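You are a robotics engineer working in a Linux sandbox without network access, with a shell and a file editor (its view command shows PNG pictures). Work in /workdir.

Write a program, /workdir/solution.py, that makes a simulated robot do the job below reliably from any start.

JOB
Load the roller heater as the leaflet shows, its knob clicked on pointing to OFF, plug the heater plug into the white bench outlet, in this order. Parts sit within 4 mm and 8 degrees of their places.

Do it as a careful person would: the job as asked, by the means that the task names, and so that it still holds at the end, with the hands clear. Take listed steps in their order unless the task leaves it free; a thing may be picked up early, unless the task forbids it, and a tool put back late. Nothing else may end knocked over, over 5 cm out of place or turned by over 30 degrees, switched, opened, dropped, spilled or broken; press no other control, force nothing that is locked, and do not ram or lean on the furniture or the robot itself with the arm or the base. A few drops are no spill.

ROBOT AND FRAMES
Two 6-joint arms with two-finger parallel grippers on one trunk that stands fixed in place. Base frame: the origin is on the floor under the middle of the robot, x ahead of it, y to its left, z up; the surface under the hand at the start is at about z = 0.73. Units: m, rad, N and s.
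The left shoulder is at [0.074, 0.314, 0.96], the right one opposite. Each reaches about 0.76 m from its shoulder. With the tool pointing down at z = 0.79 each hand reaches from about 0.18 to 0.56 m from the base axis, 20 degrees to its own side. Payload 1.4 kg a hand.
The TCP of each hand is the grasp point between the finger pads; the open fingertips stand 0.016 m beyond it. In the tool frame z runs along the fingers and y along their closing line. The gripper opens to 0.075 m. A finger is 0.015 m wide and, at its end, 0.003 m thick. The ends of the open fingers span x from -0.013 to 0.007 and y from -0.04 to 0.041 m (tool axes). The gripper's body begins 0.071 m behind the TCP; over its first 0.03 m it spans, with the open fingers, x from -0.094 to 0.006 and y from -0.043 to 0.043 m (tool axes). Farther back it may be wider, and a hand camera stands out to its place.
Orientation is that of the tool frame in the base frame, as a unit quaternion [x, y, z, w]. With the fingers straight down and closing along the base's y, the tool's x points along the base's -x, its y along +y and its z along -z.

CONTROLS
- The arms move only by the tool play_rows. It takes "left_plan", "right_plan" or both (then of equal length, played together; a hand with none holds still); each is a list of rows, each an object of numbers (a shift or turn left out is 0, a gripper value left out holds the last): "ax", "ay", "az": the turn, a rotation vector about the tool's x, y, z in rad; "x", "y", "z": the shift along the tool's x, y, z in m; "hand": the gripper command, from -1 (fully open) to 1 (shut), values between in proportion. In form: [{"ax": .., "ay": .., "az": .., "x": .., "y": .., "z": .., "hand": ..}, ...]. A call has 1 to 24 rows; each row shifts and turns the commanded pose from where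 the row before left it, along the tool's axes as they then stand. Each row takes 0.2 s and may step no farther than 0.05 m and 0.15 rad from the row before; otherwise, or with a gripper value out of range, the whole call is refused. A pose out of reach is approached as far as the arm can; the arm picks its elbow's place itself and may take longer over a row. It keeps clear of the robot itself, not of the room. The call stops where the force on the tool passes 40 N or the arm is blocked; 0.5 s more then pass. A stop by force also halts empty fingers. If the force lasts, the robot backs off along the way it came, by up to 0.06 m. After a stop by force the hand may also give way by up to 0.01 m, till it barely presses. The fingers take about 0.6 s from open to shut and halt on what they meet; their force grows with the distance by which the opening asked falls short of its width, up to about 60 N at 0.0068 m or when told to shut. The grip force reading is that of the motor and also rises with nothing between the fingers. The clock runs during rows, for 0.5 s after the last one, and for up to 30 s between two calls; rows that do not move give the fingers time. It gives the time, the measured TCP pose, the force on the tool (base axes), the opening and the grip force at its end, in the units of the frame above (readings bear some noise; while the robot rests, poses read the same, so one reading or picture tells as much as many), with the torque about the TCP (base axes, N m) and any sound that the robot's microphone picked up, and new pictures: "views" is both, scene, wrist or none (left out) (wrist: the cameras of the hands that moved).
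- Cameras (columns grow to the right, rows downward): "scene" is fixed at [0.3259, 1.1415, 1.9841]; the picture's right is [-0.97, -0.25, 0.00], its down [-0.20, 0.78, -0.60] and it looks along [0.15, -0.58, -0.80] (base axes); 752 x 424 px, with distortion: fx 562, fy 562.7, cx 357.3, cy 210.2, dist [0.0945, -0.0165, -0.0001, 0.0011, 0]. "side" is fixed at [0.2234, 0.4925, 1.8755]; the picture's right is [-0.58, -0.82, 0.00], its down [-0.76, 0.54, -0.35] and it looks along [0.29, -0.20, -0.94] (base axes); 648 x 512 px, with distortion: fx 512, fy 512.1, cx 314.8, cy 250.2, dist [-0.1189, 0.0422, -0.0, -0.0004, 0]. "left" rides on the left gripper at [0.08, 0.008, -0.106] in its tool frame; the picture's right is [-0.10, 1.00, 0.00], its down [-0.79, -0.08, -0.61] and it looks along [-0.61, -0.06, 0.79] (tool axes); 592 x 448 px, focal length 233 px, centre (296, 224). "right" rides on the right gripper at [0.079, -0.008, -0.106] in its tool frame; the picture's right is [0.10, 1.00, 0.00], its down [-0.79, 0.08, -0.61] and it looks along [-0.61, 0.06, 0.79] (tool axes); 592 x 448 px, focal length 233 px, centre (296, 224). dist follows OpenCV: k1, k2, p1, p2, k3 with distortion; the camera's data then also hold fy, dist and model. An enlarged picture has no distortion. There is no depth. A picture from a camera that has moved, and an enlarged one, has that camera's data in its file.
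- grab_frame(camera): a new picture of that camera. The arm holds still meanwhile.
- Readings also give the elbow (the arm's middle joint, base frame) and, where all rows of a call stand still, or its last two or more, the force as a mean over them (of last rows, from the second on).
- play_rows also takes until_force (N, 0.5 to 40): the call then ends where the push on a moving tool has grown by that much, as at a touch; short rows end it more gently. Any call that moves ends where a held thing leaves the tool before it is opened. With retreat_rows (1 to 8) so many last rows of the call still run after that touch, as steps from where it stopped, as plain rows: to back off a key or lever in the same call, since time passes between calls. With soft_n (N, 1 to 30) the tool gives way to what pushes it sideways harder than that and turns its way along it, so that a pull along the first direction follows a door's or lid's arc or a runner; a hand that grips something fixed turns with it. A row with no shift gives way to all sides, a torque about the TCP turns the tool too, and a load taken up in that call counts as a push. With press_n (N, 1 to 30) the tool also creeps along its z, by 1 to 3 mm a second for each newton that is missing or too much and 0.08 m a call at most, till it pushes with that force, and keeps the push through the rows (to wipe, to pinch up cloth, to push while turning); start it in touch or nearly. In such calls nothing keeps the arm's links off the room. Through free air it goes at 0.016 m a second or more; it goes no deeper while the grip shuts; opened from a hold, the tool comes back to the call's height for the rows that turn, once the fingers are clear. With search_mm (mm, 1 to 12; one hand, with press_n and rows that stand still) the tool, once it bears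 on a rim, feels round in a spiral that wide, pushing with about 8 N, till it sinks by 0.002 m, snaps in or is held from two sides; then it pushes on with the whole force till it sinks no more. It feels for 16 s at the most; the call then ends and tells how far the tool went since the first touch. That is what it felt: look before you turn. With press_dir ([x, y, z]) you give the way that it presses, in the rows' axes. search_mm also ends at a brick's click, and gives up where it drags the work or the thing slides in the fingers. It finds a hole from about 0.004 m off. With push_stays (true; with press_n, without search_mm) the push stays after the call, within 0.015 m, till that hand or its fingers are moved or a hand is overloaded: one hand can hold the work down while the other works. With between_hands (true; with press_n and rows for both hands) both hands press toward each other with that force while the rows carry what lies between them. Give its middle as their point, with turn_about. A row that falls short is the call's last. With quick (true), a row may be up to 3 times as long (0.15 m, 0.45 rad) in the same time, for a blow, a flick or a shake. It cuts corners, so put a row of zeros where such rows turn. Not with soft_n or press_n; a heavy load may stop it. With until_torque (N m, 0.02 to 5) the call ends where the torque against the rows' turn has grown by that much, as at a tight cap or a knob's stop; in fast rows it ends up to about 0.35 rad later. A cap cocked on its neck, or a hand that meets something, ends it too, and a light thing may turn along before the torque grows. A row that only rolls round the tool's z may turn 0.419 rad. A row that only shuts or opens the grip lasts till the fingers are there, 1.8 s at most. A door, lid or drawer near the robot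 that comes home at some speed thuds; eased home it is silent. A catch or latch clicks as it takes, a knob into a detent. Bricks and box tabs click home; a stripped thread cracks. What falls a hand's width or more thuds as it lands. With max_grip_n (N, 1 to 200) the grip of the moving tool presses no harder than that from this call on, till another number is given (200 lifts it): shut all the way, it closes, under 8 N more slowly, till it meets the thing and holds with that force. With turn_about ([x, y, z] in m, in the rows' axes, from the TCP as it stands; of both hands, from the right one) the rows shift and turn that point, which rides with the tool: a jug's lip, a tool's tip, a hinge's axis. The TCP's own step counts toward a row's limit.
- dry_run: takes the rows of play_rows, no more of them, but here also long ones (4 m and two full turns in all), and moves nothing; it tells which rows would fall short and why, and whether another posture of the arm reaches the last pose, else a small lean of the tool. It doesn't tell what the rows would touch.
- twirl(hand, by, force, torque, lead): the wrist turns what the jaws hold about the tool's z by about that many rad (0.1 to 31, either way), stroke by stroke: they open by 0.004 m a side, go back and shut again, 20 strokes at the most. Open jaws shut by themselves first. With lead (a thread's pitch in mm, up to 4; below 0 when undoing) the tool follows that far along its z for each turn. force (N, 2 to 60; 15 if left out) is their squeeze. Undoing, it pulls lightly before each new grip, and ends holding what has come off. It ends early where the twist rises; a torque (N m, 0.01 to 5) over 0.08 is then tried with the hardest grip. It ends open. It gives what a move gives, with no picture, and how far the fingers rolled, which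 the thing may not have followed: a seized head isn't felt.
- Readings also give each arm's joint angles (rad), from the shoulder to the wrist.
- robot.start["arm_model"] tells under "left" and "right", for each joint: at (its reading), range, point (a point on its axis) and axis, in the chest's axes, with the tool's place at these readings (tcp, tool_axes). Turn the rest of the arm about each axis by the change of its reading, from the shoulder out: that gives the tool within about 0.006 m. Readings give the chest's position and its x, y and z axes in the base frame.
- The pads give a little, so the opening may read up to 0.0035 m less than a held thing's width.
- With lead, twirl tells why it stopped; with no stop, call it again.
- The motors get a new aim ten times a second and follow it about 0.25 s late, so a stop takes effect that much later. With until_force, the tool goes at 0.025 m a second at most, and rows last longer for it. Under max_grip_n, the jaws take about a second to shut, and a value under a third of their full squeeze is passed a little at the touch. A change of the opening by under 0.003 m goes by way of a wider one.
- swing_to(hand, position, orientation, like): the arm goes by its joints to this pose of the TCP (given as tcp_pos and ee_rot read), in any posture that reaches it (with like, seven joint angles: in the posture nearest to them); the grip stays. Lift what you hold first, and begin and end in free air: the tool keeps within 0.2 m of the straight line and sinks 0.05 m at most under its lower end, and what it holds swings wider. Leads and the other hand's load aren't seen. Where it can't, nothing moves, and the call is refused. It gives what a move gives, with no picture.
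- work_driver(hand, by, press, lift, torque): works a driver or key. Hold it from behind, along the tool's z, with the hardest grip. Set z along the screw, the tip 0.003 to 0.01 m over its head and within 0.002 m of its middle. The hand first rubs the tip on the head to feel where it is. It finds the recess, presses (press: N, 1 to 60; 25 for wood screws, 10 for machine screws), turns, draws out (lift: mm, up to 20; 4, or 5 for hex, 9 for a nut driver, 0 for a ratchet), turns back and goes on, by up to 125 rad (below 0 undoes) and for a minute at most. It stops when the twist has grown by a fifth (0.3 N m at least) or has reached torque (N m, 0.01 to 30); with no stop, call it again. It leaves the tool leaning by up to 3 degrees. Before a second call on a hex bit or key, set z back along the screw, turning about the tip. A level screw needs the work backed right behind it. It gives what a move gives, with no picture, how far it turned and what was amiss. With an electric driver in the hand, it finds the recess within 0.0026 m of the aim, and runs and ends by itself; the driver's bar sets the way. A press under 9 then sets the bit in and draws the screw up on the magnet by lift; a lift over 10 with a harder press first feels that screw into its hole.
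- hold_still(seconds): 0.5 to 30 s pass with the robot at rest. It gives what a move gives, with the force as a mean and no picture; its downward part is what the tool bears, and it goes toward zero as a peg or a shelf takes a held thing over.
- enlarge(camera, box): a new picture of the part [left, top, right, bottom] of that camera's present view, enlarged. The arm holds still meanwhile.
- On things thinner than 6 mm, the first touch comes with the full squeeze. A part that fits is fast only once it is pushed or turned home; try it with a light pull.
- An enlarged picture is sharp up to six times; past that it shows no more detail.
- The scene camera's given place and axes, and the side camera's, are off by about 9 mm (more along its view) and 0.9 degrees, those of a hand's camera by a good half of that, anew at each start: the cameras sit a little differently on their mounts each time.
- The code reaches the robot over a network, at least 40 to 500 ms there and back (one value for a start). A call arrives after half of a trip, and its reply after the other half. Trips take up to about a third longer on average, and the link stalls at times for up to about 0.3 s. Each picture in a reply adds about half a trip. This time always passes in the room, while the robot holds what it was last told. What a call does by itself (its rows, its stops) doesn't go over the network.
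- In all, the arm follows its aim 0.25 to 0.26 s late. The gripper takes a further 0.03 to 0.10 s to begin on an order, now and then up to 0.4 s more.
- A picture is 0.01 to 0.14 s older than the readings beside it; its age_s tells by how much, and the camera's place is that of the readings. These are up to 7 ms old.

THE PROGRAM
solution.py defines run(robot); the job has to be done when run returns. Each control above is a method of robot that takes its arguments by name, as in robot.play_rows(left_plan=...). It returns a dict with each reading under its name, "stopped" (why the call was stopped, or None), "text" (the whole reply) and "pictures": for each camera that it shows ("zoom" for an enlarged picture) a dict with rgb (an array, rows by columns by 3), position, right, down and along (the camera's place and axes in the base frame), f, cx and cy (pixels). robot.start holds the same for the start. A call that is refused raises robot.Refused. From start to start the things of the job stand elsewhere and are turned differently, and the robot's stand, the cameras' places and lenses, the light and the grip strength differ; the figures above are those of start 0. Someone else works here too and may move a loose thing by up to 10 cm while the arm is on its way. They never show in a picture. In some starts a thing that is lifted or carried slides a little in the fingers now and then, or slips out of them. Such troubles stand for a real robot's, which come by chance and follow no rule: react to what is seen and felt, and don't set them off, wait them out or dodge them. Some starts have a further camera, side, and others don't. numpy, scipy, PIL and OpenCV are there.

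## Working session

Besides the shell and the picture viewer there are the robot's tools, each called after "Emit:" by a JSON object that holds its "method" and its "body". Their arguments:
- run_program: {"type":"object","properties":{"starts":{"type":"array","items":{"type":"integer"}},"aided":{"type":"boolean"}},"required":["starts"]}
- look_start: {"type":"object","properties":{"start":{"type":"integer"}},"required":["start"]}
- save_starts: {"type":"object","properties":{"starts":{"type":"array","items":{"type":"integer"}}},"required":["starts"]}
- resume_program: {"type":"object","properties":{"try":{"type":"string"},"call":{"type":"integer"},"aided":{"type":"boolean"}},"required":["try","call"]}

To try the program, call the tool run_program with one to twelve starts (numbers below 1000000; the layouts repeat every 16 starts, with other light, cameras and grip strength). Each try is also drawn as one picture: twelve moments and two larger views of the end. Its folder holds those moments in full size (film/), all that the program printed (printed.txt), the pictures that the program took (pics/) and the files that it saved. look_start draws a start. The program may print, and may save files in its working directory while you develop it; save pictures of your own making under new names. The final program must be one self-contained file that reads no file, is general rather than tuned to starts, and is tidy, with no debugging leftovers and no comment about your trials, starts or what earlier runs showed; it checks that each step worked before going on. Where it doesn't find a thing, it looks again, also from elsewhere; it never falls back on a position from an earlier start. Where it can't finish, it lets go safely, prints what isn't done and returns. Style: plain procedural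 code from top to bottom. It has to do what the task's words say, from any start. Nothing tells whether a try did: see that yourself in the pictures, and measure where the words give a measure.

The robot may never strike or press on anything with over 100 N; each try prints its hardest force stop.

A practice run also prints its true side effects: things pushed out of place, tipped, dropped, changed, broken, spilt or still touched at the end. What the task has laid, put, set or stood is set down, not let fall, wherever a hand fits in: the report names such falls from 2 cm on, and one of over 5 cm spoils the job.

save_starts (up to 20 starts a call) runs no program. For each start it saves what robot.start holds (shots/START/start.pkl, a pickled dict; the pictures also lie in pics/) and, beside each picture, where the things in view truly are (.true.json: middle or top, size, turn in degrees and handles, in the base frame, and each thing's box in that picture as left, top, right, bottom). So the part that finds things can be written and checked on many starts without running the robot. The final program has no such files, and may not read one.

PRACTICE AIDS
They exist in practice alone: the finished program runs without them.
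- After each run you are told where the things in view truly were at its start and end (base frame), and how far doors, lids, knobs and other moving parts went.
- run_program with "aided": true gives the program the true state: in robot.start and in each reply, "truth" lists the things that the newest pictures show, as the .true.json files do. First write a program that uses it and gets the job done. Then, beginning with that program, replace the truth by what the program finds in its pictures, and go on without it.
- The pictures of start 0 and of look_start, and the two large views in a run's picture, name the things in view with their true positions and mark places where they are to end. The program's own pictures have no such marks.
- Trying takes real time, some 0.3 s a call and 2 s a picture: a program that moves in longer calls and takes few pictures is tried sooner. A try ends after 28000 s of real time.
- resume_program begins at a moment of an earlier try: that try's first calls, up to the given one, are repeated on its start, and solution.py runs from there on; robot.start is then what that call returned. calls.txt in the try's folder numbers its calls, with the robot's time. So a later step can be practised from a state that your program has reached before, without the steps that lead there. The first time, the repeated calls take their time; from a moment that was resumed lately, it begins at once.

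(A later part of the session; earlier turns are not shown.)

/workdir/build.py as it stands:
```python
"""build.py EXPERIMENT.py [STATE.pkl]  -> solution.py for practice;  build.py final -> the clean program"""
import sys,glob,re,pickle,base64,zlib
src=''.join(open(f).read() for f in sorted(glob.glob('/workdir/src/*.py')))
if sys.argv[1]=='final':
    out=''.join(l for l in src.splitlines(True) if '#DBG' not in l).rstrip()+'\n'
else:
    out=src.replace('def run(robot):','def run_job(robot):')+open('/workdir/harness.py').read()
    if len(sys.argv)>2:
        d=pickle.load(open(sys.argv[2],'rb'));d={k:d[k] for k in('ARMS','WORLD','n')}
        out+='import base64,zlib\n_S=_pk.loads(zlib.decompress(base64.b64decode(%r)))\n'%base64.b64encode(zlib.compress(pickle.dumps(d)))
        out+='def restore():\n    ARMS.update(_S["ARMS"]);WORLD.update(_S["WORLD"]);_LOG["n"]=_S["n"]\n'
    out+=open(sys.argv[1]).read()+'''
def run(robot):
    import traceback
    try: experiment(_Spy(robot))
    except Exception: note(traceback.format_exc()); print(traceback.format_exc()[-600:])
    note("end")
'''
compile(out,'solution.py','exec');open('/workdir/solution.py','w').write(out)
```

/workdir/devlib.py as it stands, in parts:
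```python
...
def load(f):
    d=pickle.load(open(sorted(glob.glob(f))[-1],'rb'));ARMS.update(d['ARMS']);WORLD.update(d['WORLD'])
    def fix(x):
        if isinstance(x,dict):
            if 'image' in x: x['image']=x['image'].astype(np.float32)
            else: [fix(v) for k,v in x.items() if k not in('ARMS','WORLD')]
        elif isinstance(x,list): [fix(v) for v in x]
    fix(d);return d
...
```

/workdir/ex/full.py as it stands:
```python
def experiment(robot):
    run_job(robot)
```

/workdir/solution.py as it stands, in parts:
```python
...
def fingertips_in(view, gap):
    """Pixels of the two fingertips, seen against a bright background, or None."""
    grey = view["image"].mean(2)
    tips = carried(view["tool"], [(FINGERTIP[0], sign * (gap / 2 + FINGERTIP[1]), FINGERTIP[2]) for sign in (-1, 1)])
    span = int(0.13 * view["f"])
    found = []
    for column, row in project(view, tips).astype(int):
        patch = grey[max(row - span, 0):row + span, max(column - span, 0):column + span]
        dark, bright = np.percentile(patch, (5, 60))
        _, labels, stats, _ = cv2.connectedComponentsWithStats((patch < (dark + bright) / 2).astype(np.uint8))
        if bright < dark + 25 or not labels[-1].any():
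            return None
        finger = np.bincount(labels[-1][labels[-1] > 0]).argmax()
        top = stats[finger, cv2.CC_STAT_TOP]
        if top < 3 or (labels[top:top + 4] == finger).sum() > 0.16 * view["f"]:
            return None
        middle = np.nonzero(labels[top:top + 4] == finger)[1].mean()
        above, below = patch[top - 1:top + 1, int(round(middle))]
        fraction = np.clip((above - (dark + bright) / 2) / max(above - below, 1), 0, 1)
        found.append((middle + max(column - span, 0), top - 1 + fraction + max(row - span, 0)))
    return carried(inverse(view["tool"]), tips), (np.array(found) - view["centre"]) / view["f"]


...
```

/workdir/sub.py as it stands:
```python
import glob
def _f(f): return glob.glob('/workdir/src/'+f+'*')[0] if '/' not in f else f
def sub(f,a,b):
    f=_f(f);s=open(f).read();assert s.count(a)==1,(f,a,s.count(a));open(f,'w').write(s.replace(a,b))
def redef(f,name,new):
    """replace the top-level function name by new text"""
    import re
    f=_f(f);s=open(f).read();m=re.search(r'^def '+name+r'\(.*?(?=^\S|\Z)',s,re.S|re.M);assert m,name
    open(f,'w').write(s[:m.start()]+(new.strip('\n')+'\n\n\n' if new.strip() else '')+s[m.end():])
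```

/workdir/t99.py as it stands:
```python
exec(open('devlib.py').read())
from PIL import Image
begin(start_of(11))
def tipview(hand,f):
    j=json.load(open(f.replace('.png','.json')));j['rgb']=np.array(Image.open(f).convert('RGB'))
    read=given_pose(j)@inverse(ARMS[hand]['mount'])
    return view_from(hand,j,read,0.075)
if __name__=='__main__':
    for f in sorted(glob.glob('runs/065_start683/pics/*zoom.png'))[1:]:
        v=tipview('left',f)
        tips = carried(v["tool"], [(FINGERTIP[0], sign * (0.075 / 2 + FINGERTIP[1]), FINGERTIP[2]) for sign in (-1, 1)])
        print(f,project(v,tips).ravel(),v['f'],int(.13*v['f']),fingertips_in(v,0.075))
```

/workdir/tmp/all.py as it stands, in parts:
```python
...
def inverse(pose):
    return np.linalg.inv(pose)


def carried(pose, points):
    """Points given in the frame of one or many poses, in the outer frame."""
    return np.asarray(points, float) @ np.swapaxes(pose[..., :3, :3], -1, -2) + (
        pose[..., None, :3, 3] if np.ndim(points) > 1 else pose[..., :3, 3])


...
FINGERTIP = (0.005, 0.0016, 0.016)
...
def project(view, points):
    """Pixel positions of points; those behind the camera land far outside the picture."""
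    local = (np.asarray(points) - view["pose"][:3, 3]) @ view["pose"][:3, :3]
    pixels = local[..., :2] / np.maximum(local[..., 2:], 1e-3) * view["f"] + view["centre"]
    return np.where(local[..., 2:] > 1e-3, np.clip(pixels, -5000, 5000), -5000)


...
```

```bash
cd /workdir; cat > t100.py <<'E'
exec(open('t99.py').read().split("if __name__")[0])
old=fingertips_in
def new(view, gap):
    grey = view["image"].mean(2)
    tips = carried(view["tool"], [(FINGERTIP[0], sign * (gap / 2 + FINGERTIP[1]), FINGERTIP[2]) for sign in (-1, 1)])
    span = int(0.15 * view["f"])
    found = []
    for left, upper in np.maximum(project(view, tips).astype(int) - span, 0):
        patch = grey[upper:upper + 3 * span, left:left + 2 * span]
        dark, bright = np.percentile(patch, (2, 65))
        _, labels, stats, _ = cv2.connectedComponentsWithStats((patch < (dark + bright) / 2).astype(np.uint8))
        if bright < dark + 25 or not labels[-1].any():
            return None
        finger = np.bincount(labels[-1][labels[-1] > 0]).argmax()
        top = stats[finger, cv2.CC_STAT_TOP]
        if top < 3 or (labels[top:top + 4] == finger).sum() > 0.16 * view["f"]:
            return None
        middle = np.nonzero(labels[top:top + 4] == finger)[1].mean()
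        above, below = patch[top - 1:top + 1, int(round(middle))]
        fraction = np.clip((above - (dark + bright) / 2) / max(above - below, 1), 0, 1)
        found.append((left + middle, upper + top - 1 + fraction))
    return carried(inverse(view["tool"]), tips), (np.array(found) - view["centre"]) / view["f"]
D=[];O=[];seen=set()
for d in sorted(glob.glob('runs/0[3-6]*_start*')):
    s=int(d.split('start')[1])
    if s in seen: continue
    fs=sorted(glob.glob(d+'/pics/0[0-2]?_zoom.png'))
    if not fs: continue
    seen.add(s)
    for f in fs:
        j=json.load(open(f.replace('.png','.json')))
        if j['along'][2]<0.05 or abs(j['position'][2]-1.0)>.08: continue
        hand='left' if j['position'][1]>0 else 'right'
        v=tipview(hand,f);a,b=old(v,.075),new(v,.075)
        if a is None or b is None: print(f,a is None,b is None)
        else: D.append((a[1]-b[1]).ravel()*v['f'])
        if b is not None:
            O.append((b[1]*v['f']+v['centre']-project(v,carried(v['tool'],b[0]))).ravel()/v['f'])
            if np.abs(O[-1]).max()>.055: print(f,O[-1])
D=np.array(D);O=np.array(O);print(len(D),D.mean(0),np.abs(D).max(0));print(O.mean(0),O.std(0),np.abs(O).max(0))
E
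python t100.py
```

```text
runs/040_start416/pics/011_zoom.png [ 0.034 -0.037  0.095 -0.049]
runs/040_start426/pics/005_zoom.png [0.052 0.003 0.065 0.003]
runs/041_start514/pics/005_zoom.png [ 0.052 -0.006  0.071  0.001]
runs/041_start517/pics/005_zoom.png [-0.059 -0.004 -0.015 -0.005]
runs/041_start521/pics/005_zoom.png [ 0.06  -0.002  0.042 -0.007]
runs/044_start512/pics/013_zoom.png [ 0.043 -0.001  0.069 -0.008]
runs/046_start609/pics/005_zoom.png [-0.057  0.009  0.     0.006]
runs/046_start610/pics/005_zoom.png [ 0.057 -0.034  0.075 -0.039]
runs/046_start610/pics/011_zoom.png [ 0.062 -0.013  0.06  -0.012]
runs/046_start616/pics/011_zoom.png [0.072 0.024 0.03  0.029]
runs/046_start622/pics/011_zoom.png [0.034 0.016 0.06  0.014]
runs/049_start656/pics/005_zoom.png [-0.055  0.01  -0.041  0.009]
runs/049_start662/pics/011_zoom.png [0.077 0.018 0.091 0.019]
runs/050_start531/pics/005_zoom.png [0.057 0.008 0.055 0.005]
runs/051_start541/pics/011_zoom.png [0.055 0.048 0.056 0.05 ]
runs/052_start544/pics/005_zoom.png [ 0.032 -0.058  0.069 -0.053]
runs/052_start544/pics/011_zoom.png [ 0.033 -0.008  0.079 -0.017]
runs/055_start671/pics/011_zoom.png [0.049 0.005 0.104 0.   ]
runs/055_start673/pics/005_zoom.png [-0.021 -0.073  0.017 -0.063]
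runs/065_start682/pics/011_zoom.png [ 0.03  -0.029  0.06  -0.037]
runs/065_start683/pics/011_zoom.png True False
runs/065_start683/pics/011_zoom.png [0.018 0.064 0.008 0.065]
runs/065_start683/pics/014_zoom.png True False
runs/065_start683/pics/014_zoom.png [0.018 0.063 0.008 0.065]
runs/065_start683/pics/018_zoom.png True False
runs/065_start683/pics/018_zoom.png [0.018 0.063 0.008 0.065]
runs/065_start683/pics/022_zoom.png True False
runs/065_start683/pics/022_zoom.png [0.018 0.064 0.008 0.065]
runs/065_start683/pics/025_zoom.png True False
runs/065_start683/pics/025_zoom.png [0.018 0.064 0.007 0.065]
runs/065_start688/pics/011_zoom.png [ 0.063 -0.027  0.1   -0.028]
199 [-0.002 -0.068 -0.002 -0.037] [0.347 0.413 0.527 0.455]
[ 0.005 -0.003  0.01  -0.003] [0.027 0.024 0.029 0.024] [0.077 0.073 0.104 0.065]
```

```bash
cd /workdir; python - <<'E'
from sub import *
sub('40','''    span = int(0.13 * view["f"])
    found = []
    for column, row in project(view, tips).astype(int):
        patch = grey[max(row - span, 0):row + span, max(column - span, 0):column + span]
        dark, bright = np.percentile(patch, (5, 60))
''','''    span = int(0.15 * view["f"])
    found = []
    for left, upper in np.maximum(project(view, tips).astype(int) - span, 0):
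        patch = grey[upper:upper + 3 * span, left:left + 2 * span]
        dark, bright = np.percentile(patch, (2, 65))
''')
sub('40','found.append((middle + max(column - span, 0), top - 1 + fraction + max(row - span, 0)))','found.append((left + middle, upper + top - 1 + fraction))')
E
cp -r src old/src_c13; python build.py ex/full.py; wc -l solution.py
```

```text
2643 solution.py
```

Emit:
{"method": "run_program", "body": {"starts": [683,692,693,694,695,696,697,698,699,700,701,702]}}

```text
start 683: the program ran to its end; ended at 1013 s after 612 calls; force stops 0; side effects: none; picture: runs/066_start683/film.png
truly, at the start (base frame, m): large heated roller middle [0.585, -0.285, 0.761], turned 70.0 degrees; large heated roller middle [0.501, -0.248, 0.761], turned -162.0 degrees; large heated roller middle [0.455, -0.016, 0.761], turned 27.0 degrees; large heated roller middle [0.395, -0.05, 0.761], turned 134.0 degrees; medium heated roller middle [0.403, 0.028, 0.761], turned -86.0 degrees; medium heated roller middle [0.534, 0.002, 0.761], turned 134.0 degrees; medium heated roller middle [0.445, -0.097, 0.761], turned 117.0 degrees; medium heated roller middle [0.479, 0.349, 0.761], turned -47.0 degrees; small heated roller middle [0.405, 0.318, 0.761], turned 3.0 degrees; small heated roller middle [0.427, 0.12, 0.761], turned -100.0 degrees; small heated roller middle [0.36, 0.107, 0.761], turned 112.0 degrees; small heated roller middle [0.337, -0.078, 0.761], turned -58.0 degrees; small heated roller middle [0.377, -0.169, 0.761], turned 17.0 degrees; roller pin pot middle [0.424, 0.47, 0.752], turned 93.0 degrees; clear roller cover middle [0.625, 0.566, 0.779], turned -131.0 degrees; heat knob middle [0.394, 0.193, 0.739],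 turned -31.0 degrees
truly, at the end (base frame, m): large heated roller middle [0.659, 0.319, 0.803], turned 84.0 degrees; large heated roller middle [0.649, 0.266, 0.803], turned -132.0 degrees; large heated roller middle [0.628, 0.157, 0.803], turned 35.0 degrees; large heated roller middle [0.638, 0.211, 0.803], turned 172.0 degrees; medium heated roller middle [0.586, 0.221, 0.803], turned -57.0 degrees; medium heated roller middle [0.595, 0.275, 0.803], turned 153.0 degrees; medium heated roller middle [0.605, 0.329, 0.803], turned 157.0 degrees; medium heated roller middle [0.575, 0.167, 0.803], turned -69.0 degrees; small heated roller middle [0.529, 0.171, 0.803], turned -8.0 degrees; small heated roller middle [0.536, 0.214, 0.803], turned -91.0 degrees; small heated roller middle [0.544, 0.256, 0.803], turned 121.0 degrees; small heated roller middle [0.552, 0.299, 0.803], turned -10.0 degrees; small heated roller middle [0.56, 0.341, 0.803], turned 55.0 degrees; roller pin pot middle [0.612, 0.09, 0.774], turned 82.0 degrees; clear roller cover middle [0.594, 0.246, 0.815], turned -101.0 degrees; heat knob middle [0.524, 0.107, 0.775], turned -101.0 degrees
The heater is loaded and plugged in.

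start 692: the program ran to its end; ended at 1023 s after 542 calls; force stops 0; side effects: none; picture: runs/066_start692/film.png
truly, at the start (base frame, m): large heated roller middle [0.375, 0.026, 0.761], turned -83.0 degrees; large heated roller middle [0.445, -0.233, 0.761], turned -51.0 degrees; large heated roller middle [0.312, -0.118, 0.761], turned -77.0 degrees; large heated roller middle [0.462, -0.085, 0.761], turned 112.0 degrees; medium heated roller middle [0.437, 0.097, 0.761], turned 95.0 degrees; medium heated roller middle [0.513, 0.07, 0.761], turned -110.0 degrees; medium heated roller middle [0.764, 0.182, 0.761], turned 42.0 degrees; medium heated roller middle [0.455, 0.228, 0.761], turned 167.0 degrees; small heated roller middle [0.444, 0.339, 0.761], turned -112.0 degrees; small heated roller middle [0.367, 0.136, 0.761], turned -93.0 degrees; small heated roller middle [0.496, -0.033, 0.761], turned 26.0 degrees; small heated roller middle [0.61, -0.225, 0.761], turned 69.0 degrees; small heated roller middle [0.485, -0.173, 0.761], turned 75.0 degrees; roller pin pot middle [0.455, 0.437, 0.752], turned -82.0 degrees; clear roller cover middle [0.647, 0.623, 0.779], turned -100.0 degrees; heat knob middle [0.434, 0.583, 0.739], turned 161.0 degrees
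truly, at the end (base frame, m): large heated roller middle [0.629, 0.228, 0.803], turned -54.0 degrees; large heated roller middle [0.658, 0.39, 0.803], turned -21.0 degrees; large heated roller middle [0.649, 0.336, 0.803], turned -39.0 degrees; large heated roller middle [0.638, 0.282, 0.803], turned 121.0 degrees; medium heated roller middle [0.595, 0.346, 0.803], turned 113.0 degrees; medium heated roller middle [0.606, 0.4, 0.803], turned -91.0 degrees; medium heated roller middle [0.575, 0.237, 0.803], turned -2.0 degrees; medium heated roller middle [0.586, 0.292, 0.803], turned 167.0 degrees; small heated roller middle [0.529, 0.243, 0.803], turned -123.0 degrees; small heated roller middle [0.536, 0.285, 0.803], turned -85.0 degrees; small heated roller middle [0.544, 0.327, 0.803], turned 56.0 degrees; small heated roller middle [0.56, 0.412, 0.803], turned 126.0 degrees; small heated roller middle [0.551, 0.369, 0.803], turned 114.0 degrees; roller pin pot middle [0.612, 0.161, 0.774], turned -94.0 degrees; clear roller cover middle [0.595, 0.318, 0.815], turned -100.0 degrees; heat knob middle [0.524, 0.177, 0.775], turned -101.0 degrees
The heater is loaded and plugged in.

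start 693: the program ran to its end; ended at 905 s after 534 calls; force stops 0; side effects: none; picture: runs/066_start693/film.png
truly, at the start (base frame, m): large heated roller middle [0.381, 0.25, 0.761], turned -34.0 degrees; large heated roller middle [0.412, -0.173, 0.761], turned -62.0 degrees; large heated roller middle [0.719, 0.15, 0.761], turned -103.0 degrees; large heated roller middle [0.362, -0.049, 0.761], turned -24.0 degrees; medium heated roller middle [0.494, 0.031, 0.761], turned -172.0 degrees; medium heated roller middle [0.44, 0.309, 0.761], turned -7.0 degrees; medium heated roller middle [0.289, 0.129, 0.761], turned -162.0 degrees; medium heated roller middle [0.4, 0.028, 0.761], turned -22.0 degrees; small heated roller middle [0.394, 0.352, 0.761], turned 170.0 degrees; small heated roller middle [0.47, -0.259, 0.761], turned 161.0 degrees; small heated roller middle [0.357, 0.19, 0.761], turned 43.0 degrees; small heated roller middle [0.321, -0.172, 0.761], turned -38.0 degrees; small heated roller middle [0.564, -0.257, 0.761], turned -40.0 degrees; roller pin pot middle [0.498, 0.527, 0.752], turned 145.0 degrees; clear roller cover middle [0.607, 0.651, 0.779], turned 132.0 degrees; heat knob middle [0.454, 0.449, 0.739], turned -20.0 degrees
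truly, at the end (base frame, m): large heated roller middle [0.593, 0.192, 0.803], turned -21.0 degrees; large heated roller middle [0.613, 0.3, 0.803], turned 31.0 degrees; large heated roller middle [0.623, 0.355, 0.803], turned -121.0 degrees; large heated roller middle [0.603, 0.246, 0.803], turned 9.0 degrees; medium heated roller middle [0.57, 0.364, 0.803], turned -150.0 degrees; medium heated roller middle [0.54, 0.202, 0.803], turned -13.0 degrees; medium heated roller middle [0.55, 0.256, 0.803], turned -110.0 degrees; medium heated roller middle [0.56, 0.31, 0.803], turned 11.0 degrees; small heated roller middle [0.493, 0.207, 0.803], turned 153.0 degrees; small heated roller middle [0.517, 0.334, 0.803], turned -156.0 degrees; small heated roller middle [0.501, 0.249, 0.803], turned 56.0 degrees; small heated roller middle [0.509, 0.292, 0.803], turned 14.0 degrees; small heated roller middle [0.524, 0.376, 0.803], turned 26.0 degrees; roller pin pot middle [0.577, 0.125, 0.774], turned 127.0 degrees; clear roller cover middle [0.559, 0.282, 0.815], turned 80.0 degrees; heat knob middle [0.488, 0.142, 0.775], turned -100.0 degrees
The heater is loaded and plugged in.

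start 694: the program ran to its end; ended at 1025 s after 527 calls; force stops 0; side effects: none; picture: runs/066_start694/film.png
truly, at the start (base frame, m): large heated roller middle [0.401, -0.078, 0.761], turned -87.0 degrees; large heated roller middle [0.379, -0.211, 0.761], turned -6.0 degrees; large heated roller middle [0.436, 0.313, 0.761], turned 99.0 degrees; large heated roller middle [0.427, -0.288, 0.761], turned -38.0 degrees; medium heated roller middle [0.522, -0.032, 0.761], turned -27.0 degrees; medium heated roller middle [0.396, 0.187, 0.761], turned 124.0 degrees; medium heated roller middle [0.46, -0.137, 0.761], turned 66.0 degrees; medium heated roller middle [0.322, -0.138, 0.761], turned -36.0 degrees; small heated roller middle [0.523, -0.114, 0.761], turned -20.0 degrees; small heated roller middle [0.695, 0.02, 0.761], turned -124.0 degrees; small heated roller middle [0.484, -0.208, 0.761], turned 125.0 degrees; small heated roller middle [0.445, 0.039, 0.761], turned -169.0 degrees; small heated roller middle [0.573, -0.285, 0.761], turned 35.0 degrees; roller pin pot middle [0.512, 0.431, 0.752], turned 147.0 degrees; clear roller cover middle [0.646, 0.557, 0.779], turned -98.0 degrees; heat knob middle [0.461, 0.384, 0.739], turned -126.0 degrees
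truly, at the end (base frame, m): large heated roller middle [0.638, 0.211, 0.803], turned -58.0 degrees; large heated roller middle [0.649, 0.265, 0.803], turned 33.0 degrees; large heated roller middle [0.628, 0.157, 0.803], turned 88.0 degrees; large heated roller middle [0.659, 0.32, 0.803], turned 15.0 degrees; medium heated roller middle [0.586, 0.22, 0.803], turned -8.0 degrees; medium heated roller middle [0.575, 0.167, 0.803], turned 133.0 degrees; medium heated roller middle [0.596, 0.275, 0.803], turned 105.0 degrees; medium heated roller middle [0.605, 0.33, 0.803], turned 13.0 degrees; small heated roller middle [0.537, 0.214, 0.803], turned -1.0 degrees; small heated roller middle [0.552, 0.298, 0.803], turned -140.0 degrees; small heated roller middle [0.544, 0.256, 0.803], turned 155.0 degrees; small heated roller middle [0.529, 0.171, 0.803], turned -151.0 degrees; small heated roller middle [0.56, 0.341, 0.803], turned 94.0 degrees; roller pin pot middle [0.612, 0.09, 0.774], turned 136.0 degrees; clear roller cover middle [0.596, 0.247, 0.815], turned -100.0 degrees; heat knob middle [0.524, 0.107, 0.775], turned -100.0 degrees
The heater is loaded and plugged in.

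start 695: the program ran to its end; ended at 379 s after 221 calls; force stops 0; side effects: none; picture: runs/066_start695/film.png
truly, at the start (base frame, m): large heated roller middle [0.378, 0.239, 0.761], turned 96.0 degrees; large heated roller middle [0.397, 0.166, 0.761], turned 124.0 degrees; large heated roller middle [0.518, 0.016, 0.761], turned 27.0 degrees; large heated roller middle [0.502, -0.215, 0.761], turned 153.0 degrees; medium heated roller middle [0.378, 0.073, 0.761], turned -1.0 degrees; medium heated roller middle [0.432, 0.043, 0.761], turned -63.0 degrees; medium heated roller middle [0.419, -0.099, 0.761], turned 129.0 degrees; medium heated roller middle [0.441, 0.42, 0.761], turned -33.0 degrees; small heated roller middle [0.423, -0.186, 0.761], turned 52.0 degrees; small heated roller middle [0.484, -0.087, 0.761], turned 170.0 degrees; small heated roller middle [0.465, -0.008, 0.761], turned -65.0 degrees; small heated roller middle [0.424, -0.033, 0.761], turned 118.0 degrees; small heated roller middle [0.384, -0.262, 0.761], turned -89.0 degrees; roller pin pot middle [0.574, 0.446, 0.752], turned -94.0 degrees; clear roller cover middle [0.651, 0.64, 0.779], turned -83.0 degrees; heat knob middle [0.484, 0.378, 0.739], turned -112.0 degrees
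truly, at the end (base frame, m): large heated roller middle [0.629, 0.157, 0.803], turned 98.0 degrees; large heated roller middle [0.638, 0.211, 0.803], turned 120.0 degrees; large heated roller middle [0.458, 0.244, 0.761], turned 33.0 degrees; large heated roller middle [0.502, -0.215, 0.761], turned 153.0 degrees; medium heated roller middle [0.378, 0.073, 0.761], turned -1.0 degrees; medium heated roller middle [0.432, 0.043, 0.761], turned -63.0 degrees; medium heated roller middle [0.419, -0.099, 0.761], turned 129.0 degrees; medium heated roller middle [0.441, 0.42, 0.761], turned -33.0 degrees; small heated roller middle [0.423, -0.186, 0.761], turned 52.0 degrees; small heated roller middle [0.484, -0.087, 0.761], turned 170.0 degrees; small heated roller middle [0.465, -0.008, 0.761], turned -65.0 degrees; small heated roller middle [0.424, -0.033, 0.761], turned 118.0 degrees; small heated roller middle [0.384, -0.262, 0.761], turned -89.0 degrees; roller pin pot middle [0.574, 0.446, 0.752], turned -94.0 degrees; clear roller cover middle [0.651, 0.64, 0.779], turned -83.0 degrees; heat knob middle [0.484, 0.378, 0.739], turned -112.0 degrees
The large roller slipped out of the left hand.
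Not in place: large roller, large roller, medium roller, medium roller, medium roller, medium roller, small roller, small roller, small roller, small roller, small roller, knob, pot, cover, plug

start 696: the program ran to its end; ended at 1017 s after 529 calls; force stops 0; side effects: none; picture: runs/066_start696/film.png
truly, at the start (base frame, m): large heated roller middle [0.459, 0.346, 0.761], turned 177.0 degrees; large heated roller middle [0.402, 0.06, 0.761], turned 6.0 degrees; large heated roller middle [0.687, 0.092, 0.761], turned 43.0 degrees; large heated roller middle [0.511, 0.048, 0.761], turned -140.0 degrees; medium heated roller middle [0.685, -0.169, 0.761], turned 67.0 degrees; medium heated roller middle [0.39, -0.086, 0.761], turned 54.0 degrees; medium heated roller middle [0.361, -0.156, 0.761], turned -59.0 degrees; medium heated roller middle [0.505, 0.417, 0.761], turned -25.0 degrees; small heated roller middle [0.481, -0.036, 0.761], turned -66.0 degrees; small heated roller middle [0.423, 0.127, 0.761], turned -8.0 degrees; small heated roller middle [0.389, 0.258, 0.761], turned 16.0 degrees; small heated roller middle [0.44, -0.198, 0.761], turned -159.0 degrees; small heated roller middle [0.436, 0.229, 0.761], turned -37.0 degrees; roller pin pot middle [0.457, 0.454, 0.752], turned 116.0 degrees; clear roller cover middle [0.568, 0.66, 0.779], turned -92.0 degrees; heat knob middle [0.385, 0.362, 0.739], turned 123.0 degrees
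truly, at the end (base frame, m): large heated roller middle [0.628, 0.228, 0.803], turned 156.0 degrees; large heated roller middle [0.639, 0.282, 0.803], turned 16.0 degrees; large heated roller middle [0.658, 0.39, 0.803], turned 17.0 degrees; large heated roller middle [0.648, 0.336, 0.803], turned -130.0 degrees; medium heated roller middle [0.606, 0.4, 0.803], turned 135.0 degrees; medium heated roller middle [0.585, 0.292, 0.803], turned 97.0 degrees; medium heated roller middle [0.595, 0.346, 0.803], turned -10.0 degrees; medium heated roller middle [0.575, 0.237, 0.803], turned -26.0 degrees; small heated roller middle [0.552, 0.37, 0.803], turned -39.0 degrees; small heated roller middle [0.544, 0.327, 0.803], turned 11.0 degrees; small heated roller middle [0.529, 0.243, 0.803], turned 15.0 degrees; small heated roller middle [0.56, 0.412, 0.803], turned -119.0 degrees; small heated roller middle [0.537, 0.285, 0.803], turned -49.0 degrees; roller pin pot middle [0.613, 0.161, 0.774], turned 105.0 degrees; clear roller cover middle [0.595, 0.317, 0.815], turned -100.0 degrees; heat knob middle [0.524, 0.177, 0.775], turned -101.0 degrees
The heater is loaded and plugged in.

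start 697: the program ran to its end; ended at 901 s after 528 calls; force stops 0; side effects: none; picture: runs/066_start697/film.png
truly, at the start (base frame, m): large heated roller middle [0.385, -0.202, 0.761], turned -176.0 degrees; large heated roller middle [0.407, 0.258, 0.761], turned 107.0 degrees; large heated roller middle [0.39, 0.137, 0.761], turned 101.0 degrees; large heated roller middle [0.552, -0.24, 0.761], turned 48.0 degrees; medium heated roller middle [0.488, -0.107, 0.761], turned -125.0 degrees; medium heated roller middle [0.458, 0.091, 0.761], turned -80.0 degrees; medium heated roller middle [0.367, 0.201, 0.761], turned -149.0 degrees; medium heated roller middle [0.301, 0.158, 0.761], turned -40.0 degrees; small heated roller middle [0.311, 0.003, 0.761], turned -125.0 degrees; small heated roller middle [0.32, -0.118, 0.761], turned 42.0 degrees; small heated roller middle [0.337, 0.065, 0.761], turned -20.0 degrees; small heated roller middle [0.433, 0.034, 0.761], turned 56.0 degrees; small heated roller middle [0.429, -0.149, 0.761], turned -97.0 degrees; roller pin pot middle [0.375, 0.378, 0.752], turned 123.0 degrees; clear roller cover middle [0.597, 0.629, 0.779], turned 48.0 degrees; heat knob middle [0.426, 0.464, 0.739], turned 140.0 degrees
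truly, at the end (base frame, m): large heated roller middle [0.613, 0.301, 0.803], turned -147.0 degrees; large heated roller middle [0.593, 0.193, 0.803], turned 86.0 degrees; large heated roller middle [0.603, 0.247, 0.803], turned 111.0 degrees; large heated roller middle [0.623, 0.355, 0.803], turned 167.0 degrees; medium heated roller middle [0.57, 0.365, 0.803], turned -95.0 degrees; medium heated roller middle [0.56, 0.31, 0.803], turned -19.0 degrees; medium heated roller middle [0.54, 0.202, 0.803], turned -140.0 degrees; medium heated roller middle [0.55, 0.256, 0.803], turned 10.0 degrees; small heated roller middle [0.509, 0.292, 0.803], turned -95.0 degrees; small heated roller middle [0.517, 0.334, 0.803], turned 92.0 degrees; small heated roller middle [0.493, 0.207, 0.803], turned 10.0 degrees; small heated roller middle [0.501, 0.249, 0.803], turned 77.0 degrees; small heated roller middle [0.525, 0.376, 0.803], turned -57.0 degrees; roller pin pot middle [0.577, 0.125, 0.774], turned 152.0 degrees; clear roller cover middle [0.559, 0.282, 0.815], turned 80.0 degrees; heat knob middle [0.488, 0.142, 0.775], turned -100.0 degrees
The heater is loaded and plugged in.

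start 698: the program ran to its end; ended at 1351 s after 636 calls; force stops 0; side effects: none; picture: runs/066_start698/film.png
truly, at the start (base frame, m): large heated roller middle [0.361, -0.018, 0.761], turned -80.0 degrees; large heated roller middle [0.679, -0.143, 0.761], turned -29.0 degrees; large heated roller middle [0.513, 0.138, 0.761], turned -86.0 degrees; large heated roller middle [0.29, -0.078, 0.761], turned 144.0 degrees; medium heated roller middle [0.365, -0.157, 0.761], turned 72.0 degrees; medium heated roller middle [0.739, 0.278, 0.761], turned 134.0 degrees; medium heated roller middle [0.404, 0.309, 0.761], turned 17.0 degrees; medium heated roller middle [0.413, 0.233, 0.761], turned -7.0 degrees; small heated roller middle [0.461, 0.075, 0.761], turned 6.0 degrees; small heated roller middle [0.292, 0.066, 0.761], turned -112.0 degrees; small heated roller middle [0.488, -0.088, 0.761], turned -100.0 degrees; small heated roller middle [0.456, -0.017, 0.761], turned -102.0 degrees; small heated roller middle [0.466, 0.172, 0.761], turned -158.0 degrees; roller pin pot middle [0.391, 0.478, 0.752], turned -118.0 degrees; clear roller cover middle [0.585, 0.77, 0.779], turned -98.0 degrees; heat knob middle [0.416, 0.409, 0.739], turned -53.0 degrees
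truly, at the end (base frame, m): large heated roller middle [0.638, 0.353, 0.803], turned -40.0 degrees; large heated roller middle [0.659, 0.461, 0.803], turned 51.0 degrees; large heated roller middle [0.628, 0.299, 0.803], turned -66.0 degrees; large heated roller middle [0.648, 0.407, 0.803], turned -165.0 degrees; medium heated roller middle [0.605, 0.471, 0.803], turned 133.0 degrees; medium heated roller middle [0.595, 0.417, 0.803], turned 75.0 degrees; medium heated roller middle [0.575, 0.308, 0.803], turned 7.0 degrees; medium heated roller middle [0.586, 0.362, 0.803], turned -8.0 degrees; small heated roller middle [0.537, 0.355, 0.803], turned 26.0 degrees; small heated roller middle [0.544, 0.397, 0.803], turned -13.0 degrees; small heated roller middle [0.56, 0.483, 0.803], turned -70.0 degrees; small heated roller middle [0.552, 0.44, 0.803], turned -73.0 degrees; small heated roller middle [0.528, 0.313, 0.803], turned -138.0 degrees; roller pin pot middle [0.613, 0.232, 0.774], turned -127.0 degrees; clear roller cover middle [0.595, 0.389, 0.815], turned 79.0 degrees; heat knob middle [0.524, 0.248, 0.775], turned -100.0 degrees
The heater is loaded and plugged in.

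start 699: the program ran to its end; ended at 1053 s after 574 calls; force stops 0; side effects: none; picture: runs/066_start699/film.png
truly, at the start (base frame, m): large heated roller middle [0.585, -0.285, 0.761], turned 70.0 degrees; large heated roller middle [0.501, -0.248, 0.761], turned -162.0 degrees; large heated roller middle [0.455, -0.016, 0.761], turned 27.0 degrees; large heated roller middle [0.395, -0.05, 0.761], turned 134.0 degrees; medium heated roller middle [0.403, 0.028, 0.761], turned -86.0 degrees; medium heated roller middle [0.534, 0.002, 0.761], turned 134.0 degrees; medium heated roller middle [0.445, -0.097, 0.761], turned 117.0 degrees; medium heated roller middle [0.479, 0.349, 0.761], turned -47.0 degrees; small heated roller middle [0.405, 0.318, 0.761], turned 3.0 degrees; small heated roller middle [0.427, 0.12, 0.761], turned -100.0 degrees; small heated roller middle [0.36, 0.107, 0.761], turned 112.0 degrees; small heated roller middle [0.337, -0.078, 0.761], turned -58.0 degrees; small heated roller middle [0.377, -0.169, 0.761], turned 17.0 degrees; roller pin pot middle [0.424, 0.47, 0.752], turned 93.0 degrees; clear roller cover middle [0.625, 0.566, 0.779], turned -131.0 degrees; heat knob middle [0.394, 0.193, 0.739], turned -31.0 degrees
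truly, at the end (base frame, m): large heated roller middle [0.658, 0.32, 0.803], turned 88.0 degrees; large heated roller middle [0.649, 0.265, 0.803], turned -133.0 degrees; large heated roller middle [0.628, 0.157, 0.803], turned 33.0 degrees; large heated roller middle [0.638, 0.212, 0.803], turned 172.0 degrees; medium heated roller middle [0.586, 0.221, 0.803], turned -67.0 degrees; medium heated roller middle [0.596, 0.275, 0.803], turned 153.0 degrees; medium heated roller middle [0.605, 0.329, 0.803], turned 157.0 degrees; medium heated roller middle [0.575, 0.167, 0.803], turned -69.0 degrees; small heated roller middle [0.529, 0.171, 0.803], turned -8.0 degrees; small heated roller middle [0.537, 0.214, 0.803], turned -91.0 degrees; small heated roller middle [0.544, 0.256, 0.803], turned 121.0 degrees; small heated roller middle [0.552, 0.298, 0.803], turned -19.0 degrees; small heated roller middle [0.56, 0.341, 0.803], turned 65.0 degrees; roller pin pot middle [0.612, 0.09, 0.774], turned 81.0 degrees; clear roller cover middle [0.594, 0.247, 0.815], turned 80.0 degrees; heat knob middle [0.524, 0.107, 0.775], turned -101.0 degrees
The heater is loaded and plugged in.

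start 700: the program ran to its end; ended at 896 s after 529 calls; force stops 0; side effects: none; picture: runs/066_start700/film.png
truly, at the start (base frame, m): large heated roller middle [0.397, 0.197, 0.761], turned 118.0 degrees; large heated roller middle [0.382, -0.221, 0.761], turned 163.0 degrees; large heated roller middle [0.654, -0.176, 0.761], turned 82.0 degrees; large heated roller middle [0.486, 0.053, 0.761], turned -37.0 degrees; medium heated roller middle [0.465, -0.048, 0.761], turned 175.0 degrees; medium heated roller middle [0.45, 0.323, 0.761], turned -20.0 degrees; medium heated roller middle [0.418, -0.159, 0.761], turned 130.0 degrees; medium heated roller middle [0.338, 0.042, 0.761], turned -148.0 degrees; small heated roller middle [0.501, -0.084, 0.761], turned 122.0 degrees; small heated roller middle [0.553, -0.211, 0.761], turned -104.0 degrees; small heated roller middle [0.386, 0.085, 0.761], turned -38.0 degrees; small heated roller middle [0.525, -0.137, 0.761], turned 140.0 degrees; small heated roller middle [0.385, -0.121, 0.761], turned 140.0 degrees; roller pin pot middle [0.423, 0.493, 0.752], turned 139.0 degrees; clear roller cover middle [0.584, 0.652, 0.779], turned 59.0 degrees; heat knob middle [0.428, 0.389, 0.739], turned 61.0 degrees
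truly, at the end (base frame, m): large heated roller middle [0.628, 0.228, 0.803], turned 129.0 degrees; large heated roller middle [0.648, 0.336, 0.803], turned -138.0 degrees; large heated roller middle [0.658, 0.39, 0.803], turned 132.0 degrees; large heated roller middle [0.638, 0.282, 0.803], turned -27.0 degrees; medium heated roller middle [0.595, 0.345, 0.803], turned -154.0 degrees; medium heated roller middle [0.575, 0.237, 0.803], turned -30.0 degrees; medium heated roller middle [0.605, 0.399, 0.803], turned 170.0 degrees; medium heated roller middle [0.585, 0.291, 0.803], turned -118.0 degrees; small heated roller middle [0.537, 0.285, 0.803], turned 152.0 degrees; small heated roller middle [0.559, 0.412, 0.803], turned -64.0 degrees; small heated roller middle [0.529, 0.243, 0.803], turned -18.0 degrees; small heated roller middle [0.551, 0.369, 0.803], turned 167.0 degrees; small heated roller middle [0.544, 0.327, 0.803], turned 179.0 degrees; roller pin pot middle [0.613, 0.161, 0.774], turned 119.0 degrees; clear roller cover middle [0.595, 0.318, 0.815], turned -101.0 degrees; heat knob middle [0.524, 0.177, 0.775], turned -101.0 degrees
The heater is loaded and plugged in.

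start 701: the program ran to its end; ended at 879 s after 504 calls; force stops 0; side effects: none; picture: runs/066_start701/film.png
truly, at the start (base frame, m): large heated roller middle [0.398, -0.228, 0.761], turned 25.0 degrees; large heated roller middle [0.277, 0.124, 0.761], turned 84.0 degrees; large heated roller middle [0.368, 0.398, 0.761], turned 83.0 degrees; large heated roller middle [0.324, -0.054, 0.761], turned 33.0 degrees; medium heated roller middle [0.346, 0.102, 0.761], turned 68.0 degrees; medium heated roller middle [0.351, 0.01, 0.761], turned -66.0 degrees; medium heated roller middle [0.254, -0.023, 0.761], turned 68.0 degrees; medium heated roller middle [0.318, 0.328, 0.761], turned 161.0 degrees; small heated roller middle [0.44, 0.042, 0.761], turned 75.0 degrees; small heated roller middle [0.397, -0.06, 0.761], turned 16.0 degrees; small heated roller middle [0.318, -0.168, 0.761], turned -160.0 degrees; small heated roller middle [0.295, 0.051, 0.761], turned -148.0 degrees; small heated roller middle [0.523, -0.19, 0.761], turned -30.0 degrees; roller pin pot middle [0.391, 0.48, 0.752], turned -175.0 degrees; clear roller cover middle [0.577, 0.608, 0.779], turned -100.0 degrees; heat knob middle [0.407, 0.743, 0.739], turned -56.0 degrees
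truly, at the end (base frame, m): large heated roller middle [0.587, 0.39, 0.803], turned 136.0 degrees; large heated roller middle [0.568, 0.282, 0.803], turned -176.0 degrees; large heated roller middle [0.557, 0.228, 0.803], turned 54.0 degrees; large heated roller middle [0.578, 0.335, 0.803], turned 154.0 degrees; medium heated roller middle [0.515, 0.292, 0.803], turned 90.0 degrees; medium heated roller middle [0.525, 0.346, 0.803], turned -25.0 degrees; medium heated roller middle [0.535, 0.4, 0.803], turned 130.0 degrees; medium heated roller middle [0.504, 0.238, 0.803], turned -168.0 degrees; small heated roller middle [0.458, 0.243, 0.803], turned 96.0 degrees; small heated roller middle [0.474, 0.327, 0.803], turned 57.0 degrees; small heated roller middle [0.481, 0.369, 0.803], turned -99.0 degrees; small heated roller middle [0.465, 0.285, 0.803], turned -118.0 degrees; small heated roller middle [0.489, 0.411, 0.803], turned 11.0 degrees; roller pin pot middle [0.542, 0.161, 0.774], turned 166.0 degrees; clear roller cover middle [0.524, 0.317, 0.815], turned -101.0 degrees; heat knob middle [0.453, 0.177, 0.775], turned -100.0 degrees
The heater is loaded and plugged in.

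start 702: the program ran to its end; ended at 1076 s after 627 calls; force stops 0; side effects: none; picture: runs/066_start702/film.png
truly, at the start (base frame, m): large heated roller middle [0.449, -0.087, 0.761], turned -82.0 degrees; large heated roller middle [0.399, 0.068, 0.761], turned -102.0 degrees; large heated roller middle [0.441, 0.253, 0.761], turned -166.0 degrees; large heated roller middle [0.481, -0.173, 0.761], turned -21.0 degrees; medium heated roller middle [0.388, -0.284, 0.761], turned 45.0 degrees; medium heated roller middle [0.363, -0.062, 0.761], turned 136.0 degrees; medium heated roller middle [0.32, -0.17, 0.761], turned -4.0 degrees; medium heated roller middle [0.781, 0.141, 0.761], turned 104.0 degrees; small heated roller middle [0.395, -0.209, 0.761], turned 153.0 degrees; small heated roller middle [0.495, 0.062, 0.761], turned -77.0 degrees; small heated roller middle [0.598, -0.291, 0.761], turned 57.0 degrees; small heated roller middle [0.388, -0.113, 0.761], turned -109.0 degrees; small heated roller middle [0.402, 0.164, 0.761], turned -126.0 degrees; roller pin pot middle [0.457, 0.365, 0.752], turned 82.0 degrees; clear roller cover middle [0.605, 0.566, 0.779], turned -127.0 degrees; heat knob middle [0.44, 0.474, 0.739], turned 53.0 degrees
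truly, at the end (base frame, m): large heated roller middle [0.648, 0.266, 0.803], turned -44.0 degrees; large heated roller middle [0.638, 0.211, 0.803], turned -130.0 degrees; large heated roller middle [0.628, 0.157, 0.803], turned -177.0 degrees; large heated roller middle [0.659, 0.319, 0.803], turned 18.0 degrees; medium heated roller middle [0.606, 0.329, 0.803], turned 101.0 degrees; medium heated roller middle [0.586, 0.221, 0.803], turned 164.0 degrees; medium heated roller middle [0.595, 0.275, 0.803], turned 45.0 degrees; medium heated roller middle [0.576, 0.167, 0.803], turned 72.0 degrees; small heated roller middle [0.552, 0.299, 0.803], turned -157.0 degrees; small heated roller middle [0.536, 0.214, 0.803], turned -19.0 degrees; small heated roller middle [0.56, 0.341, 0.803], turned 125.0 degrees; small heated roller middle [0.544, 0.256, 0.803], turned -70.0 degrees; small heated roller middle [0.528, 0.172, 0.803], turned -117.0 degrees; roller pin pot middle [0.612, 0.09, 0.774], turned 81.0 degrees; clear roller cover middle [0.595, 0.246, 0.815], turned 79.0 degrees; heat knob middle [0.524, 0.107, 0.775], turned -100.0 degrees
The heater is loaded and plugged in.
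```

```bash
cd /workdir; cut -c1-200 runs/066_start695/log.txt | grep -v " sight " | tail -90; ls runs/066_start695/*.pkl | xargs -n1 basename | tr '\n' ' '
```

```text
 260.4 #157 c19 approach left large [514.     4.05 730.  ] -1.7318 37.9626
 265.6 #160 c19 hover 1.0 [0.27 0.03 0.68]
 269.0 #162 c19 settle left 0 [-3.01  1.22 -4.05 -4.56 10.71 -3.02]
 270.6 #163 c19 settle left 1 [ 1.25 -0.08  0.61 -0.64  4.24  3.85]
 272.7 #164 c19 grip 35.9 37.4 [-1.69 -0.92 -0.7   0.08  4.07 -7.36]
 272.7 #164 c19 tool_for -1.4784
 280.6 #168 c19 unsure 0.3556
 280.6 #168 c19 seek in hand 0.3756
 282.2 #170 c21 load 0.3756 [11.69 -0.67  4.07  7.44 -3.34 -5.78] 35.0
 282.2 #170 c21 tool_for -0.0454
 282.2 #170 c21 tool_for -0.0454
 289.6 #173 c21 unsure 0.5
 289.6 #173 c21 seek in hand 0.52
 289.6 #173 c22 load 0.52 [-12.02  -1.69  -5.36   3.45 -21.92  -2.6 ] 35.0
 289.6 #173 c22 tool_for -0.0463
 294.4 #175 c22 astray left [  27.05   -3.43   25.76   -6.04 -119.57   -1.85] [-5.2  0.4 13.1]
 294.4 #175 c22 settle left 0 [-26.14   3.64 -25.77   6.52 117.39   2.67]
 294.4 #175 c22 tool_for -0.0495
 294.4 #175 c22 tool_for -0.0495
 297.5 #176 c22 renew [ 0.12  1.2  -0.56  3.07  3.13  7.76]
 298.3 #177 c22 renewed [-0.96  1.62 -1.26  4.71  7.37  9.09]
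 299.5 #179 c22 unsure 0.4286
 299.5 #179 c22 seek in hand 0.4848
 299.5 #179 c23 load 0.4848 [ 11.58   0.53  -4.64  14.46 303.97 -14.73] 35.0
 299.5 #179 c23 tool_for -0.0472
 299.5 #179 c23 tool_for -0.0472
 304.3 #182 c23 unsure 0.3929
 304.3 #182 c24 seek in hand 0.4615
 304.3 #182 c25 load 0.6957 [  -9.32   -0.2    -6.95   47.58 -281.62  -26.66] 35.0
 304.3 #182 c25 tool_for -0.0486
 310.2 #184 c25 astray left [  29.63  -10.88   35.16  -48.43 -115.42    1.59] [-1.6 -0.2 12.6]
 310.2 #184 c25 settle left 0 [-28.68  10.99 -35.21  48.17 113.    -0.32]
 310.2 #184 c25 tool_for -0.049
 310.2 #184 c25 tool_for -0.049
 314.1 #185 c25 renew [ 0.29 -1.67  2.55 -1.95  0.58 -5.35]
 314.9 #186 c25 renewed [ 0.2  -1.57  2.55 -1.95  0.58 -5.35]
 316.1 #188 c25 unsure 0.2564
 316.1 #188 c25 seek in hand 0.4
 316.1 #188 c27 load 0.8462 [  0.64   1.36 -11.55 -47.78 334.46  24.15] 35.0
 316.1 #188 c27 tool_for -0.3729
 322.4 #190 c27 astray left [  43.73   -2.72   42.31   -5.05 -191.52    2.71] [-1.8  0.1 11.7]
 322.4 #190 c27 settle left 0 [-42.35   3.03 -42.3    5.71 188.4   -1.59]
 322.4 #190 c27 tool_for -0.3779
 322.4 #190 c27 tool_for -0.3779
 325.6 #191 c27 renew [-2.03  1.66 -3.71  2.48 11.8   4.16]
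 326.5 #192 c27 renewed [-2.03  1.66 -3.71  2.48 11.8   4.16]
 327.7 #194 c27 unsure 0.8571
 327.7 #194 c27 load 1.0 [  0.03   0.1   -2.15   0.57 176.96  -0.54] 35.0
 327.7 #194 c27 tool_for -0.8285
 332.3 #196 c27 astray left [  38.4    -6.64   43.06  -38.39 -194.      7.64] [-2.4 -0.9  9.5]
 332.3 #196 c27 settle left 0 [-37.11   6.83 -43.09  38.63 191.25  -6.09]
 332.3 #196 c27 tool_for -0.8106
 332.3 #196 c27 tool_for -0.8106
 335.6 #197 c27 renew [-3.55  2.47 -4.65  2.47 16.3   7.29]
 336.4 #198 c27 renewed [-3.25  2.37 -4.45  3.95 14.18  8.22]
 337.6 #200 c27 unsure 0.8571
 337.6 #200 c27 load 1.0 [ -0.16   0.02  -2.07   1.33 146.95  -1.79] 35.0
 337.6 #200 c27 tool_for -inf
 345.4 #202 c28 tool_for -inf
 345.4 #202 c28 tool_for -inf
 345.4 #202 c28 tool_for -inf
 345.4 #202 c28 tool_for -inf
 345.4 #202 c28 tool_for -inf
 345.4 #202 c28 tool_for -inf
 345.4 #202 c28 tool_for -0.5006
 345.4 #202 c28 tool_for -0.5006
 352.9 #206 c28 load 1.0 [  0.24   0.     0.13   1.05 -12.84  -1.78] 35.0
 352.9 #206 c28 tool_for -0.4277
 356.4 #208 c28 astray left [  39.19    0.57   42.85   -2.06 -191.      2.72] [-2.   0.1  9.1]
 356.4 #208 c28 settle left 0 [-37.73  -0.2  -42.74   2.85 188.15  -1.44]
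 356.4 #208 c28 tool_for -0.436
 356.4 #208 c28 tool_for -0.436
 359.7 #209 c28 renew [-1.23  1.17 -2.67  0.75  6.86 -1.31]
 360.5 #210 c28 renewed [-1.23  1.17 -2.67  0.75  6.86 -1.31]
 361.7 #212 c28 load 1.0 [-0.55  0.   -0.34  0.82 22.15 -1.28] 35.0
 361.7 #212 c28 tool_for -0.6196
 365.3 #214 c28 astray left [  37.97   -6.37   42.61  -35.63 -190.82    1.56] [-1.8  0.3  9.3]
 365.3 #214 c28 settle left 0 [-36.69   6.56 -42.65  35.8  188.44  -0.09]
 365.3 #214 c28 tool_for -0.607
 365.3 #214 c28 tool_for -0.607
 368.5 #215 c28 renew [-2.15  2.38 -4.25  2.52  8.39 -3.57]
 369.3 #216 c28 renewed [-2.15  2.38 -4.25  2.52  8.39 -3.57]
 370.6 #218 c28 load 1.0 [ -0.     0.    -0.03   0.65 -27.35  -1.2 ] 35.0
 370.6 #218 c28 tool_for -0.4885
 374.0 #220 c28 astray left [  37.51  -13.53   43.15  -69.57 -176.13    4.48] [-1.1  0.4  9.6]
 374.0 #220 c28 settle left 0 [-36.41  13.6  -43.24  69.17 173.9   -2.79]
 379.0 #221 c28   text: stopped in row 20 (left hand): the held thing left the tool; the commanded pose is now the measured one
 379.0 #221 c28 lost left large 0.0001 [0.47 0.31 0.83]
 379.0 #221 c28 resync left stopped in row 20 (left hand): the held thing left the tool; the commanded pose is now the measured one [-2.6  0.8 -0.1]
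 379.0 #221 c28 end
d0085_survey.pkl d0089_search.pkl d0092_search.pkl d0095_search.pkl d0098_search.pkl d0101_search.pkl d0104_search.pkl d0107_search.pkl d0111_search.pkl d0111_world.pkl d0115_hover.pkl d0123_load.pkl d0136_sits.pkl d0136_state.pkl d0139_hover.pkl d0147_load.pkl d0157_sits.pkl d0157_state.pkl d0160_hover.pkl d0170_load.pkl d0170_seek.pkl d0173_load.pkl d0173_seek.pkl d0179_load.pkl d0179_seek.pkl d0182_load.pkl d0182_seek.pkl d0188_load.pkl d0188_seek.pkl d0194_load.pkl d0200_load.pkl d0206_load.pkl d0212_load.pkl d0218_load.pkl 
```

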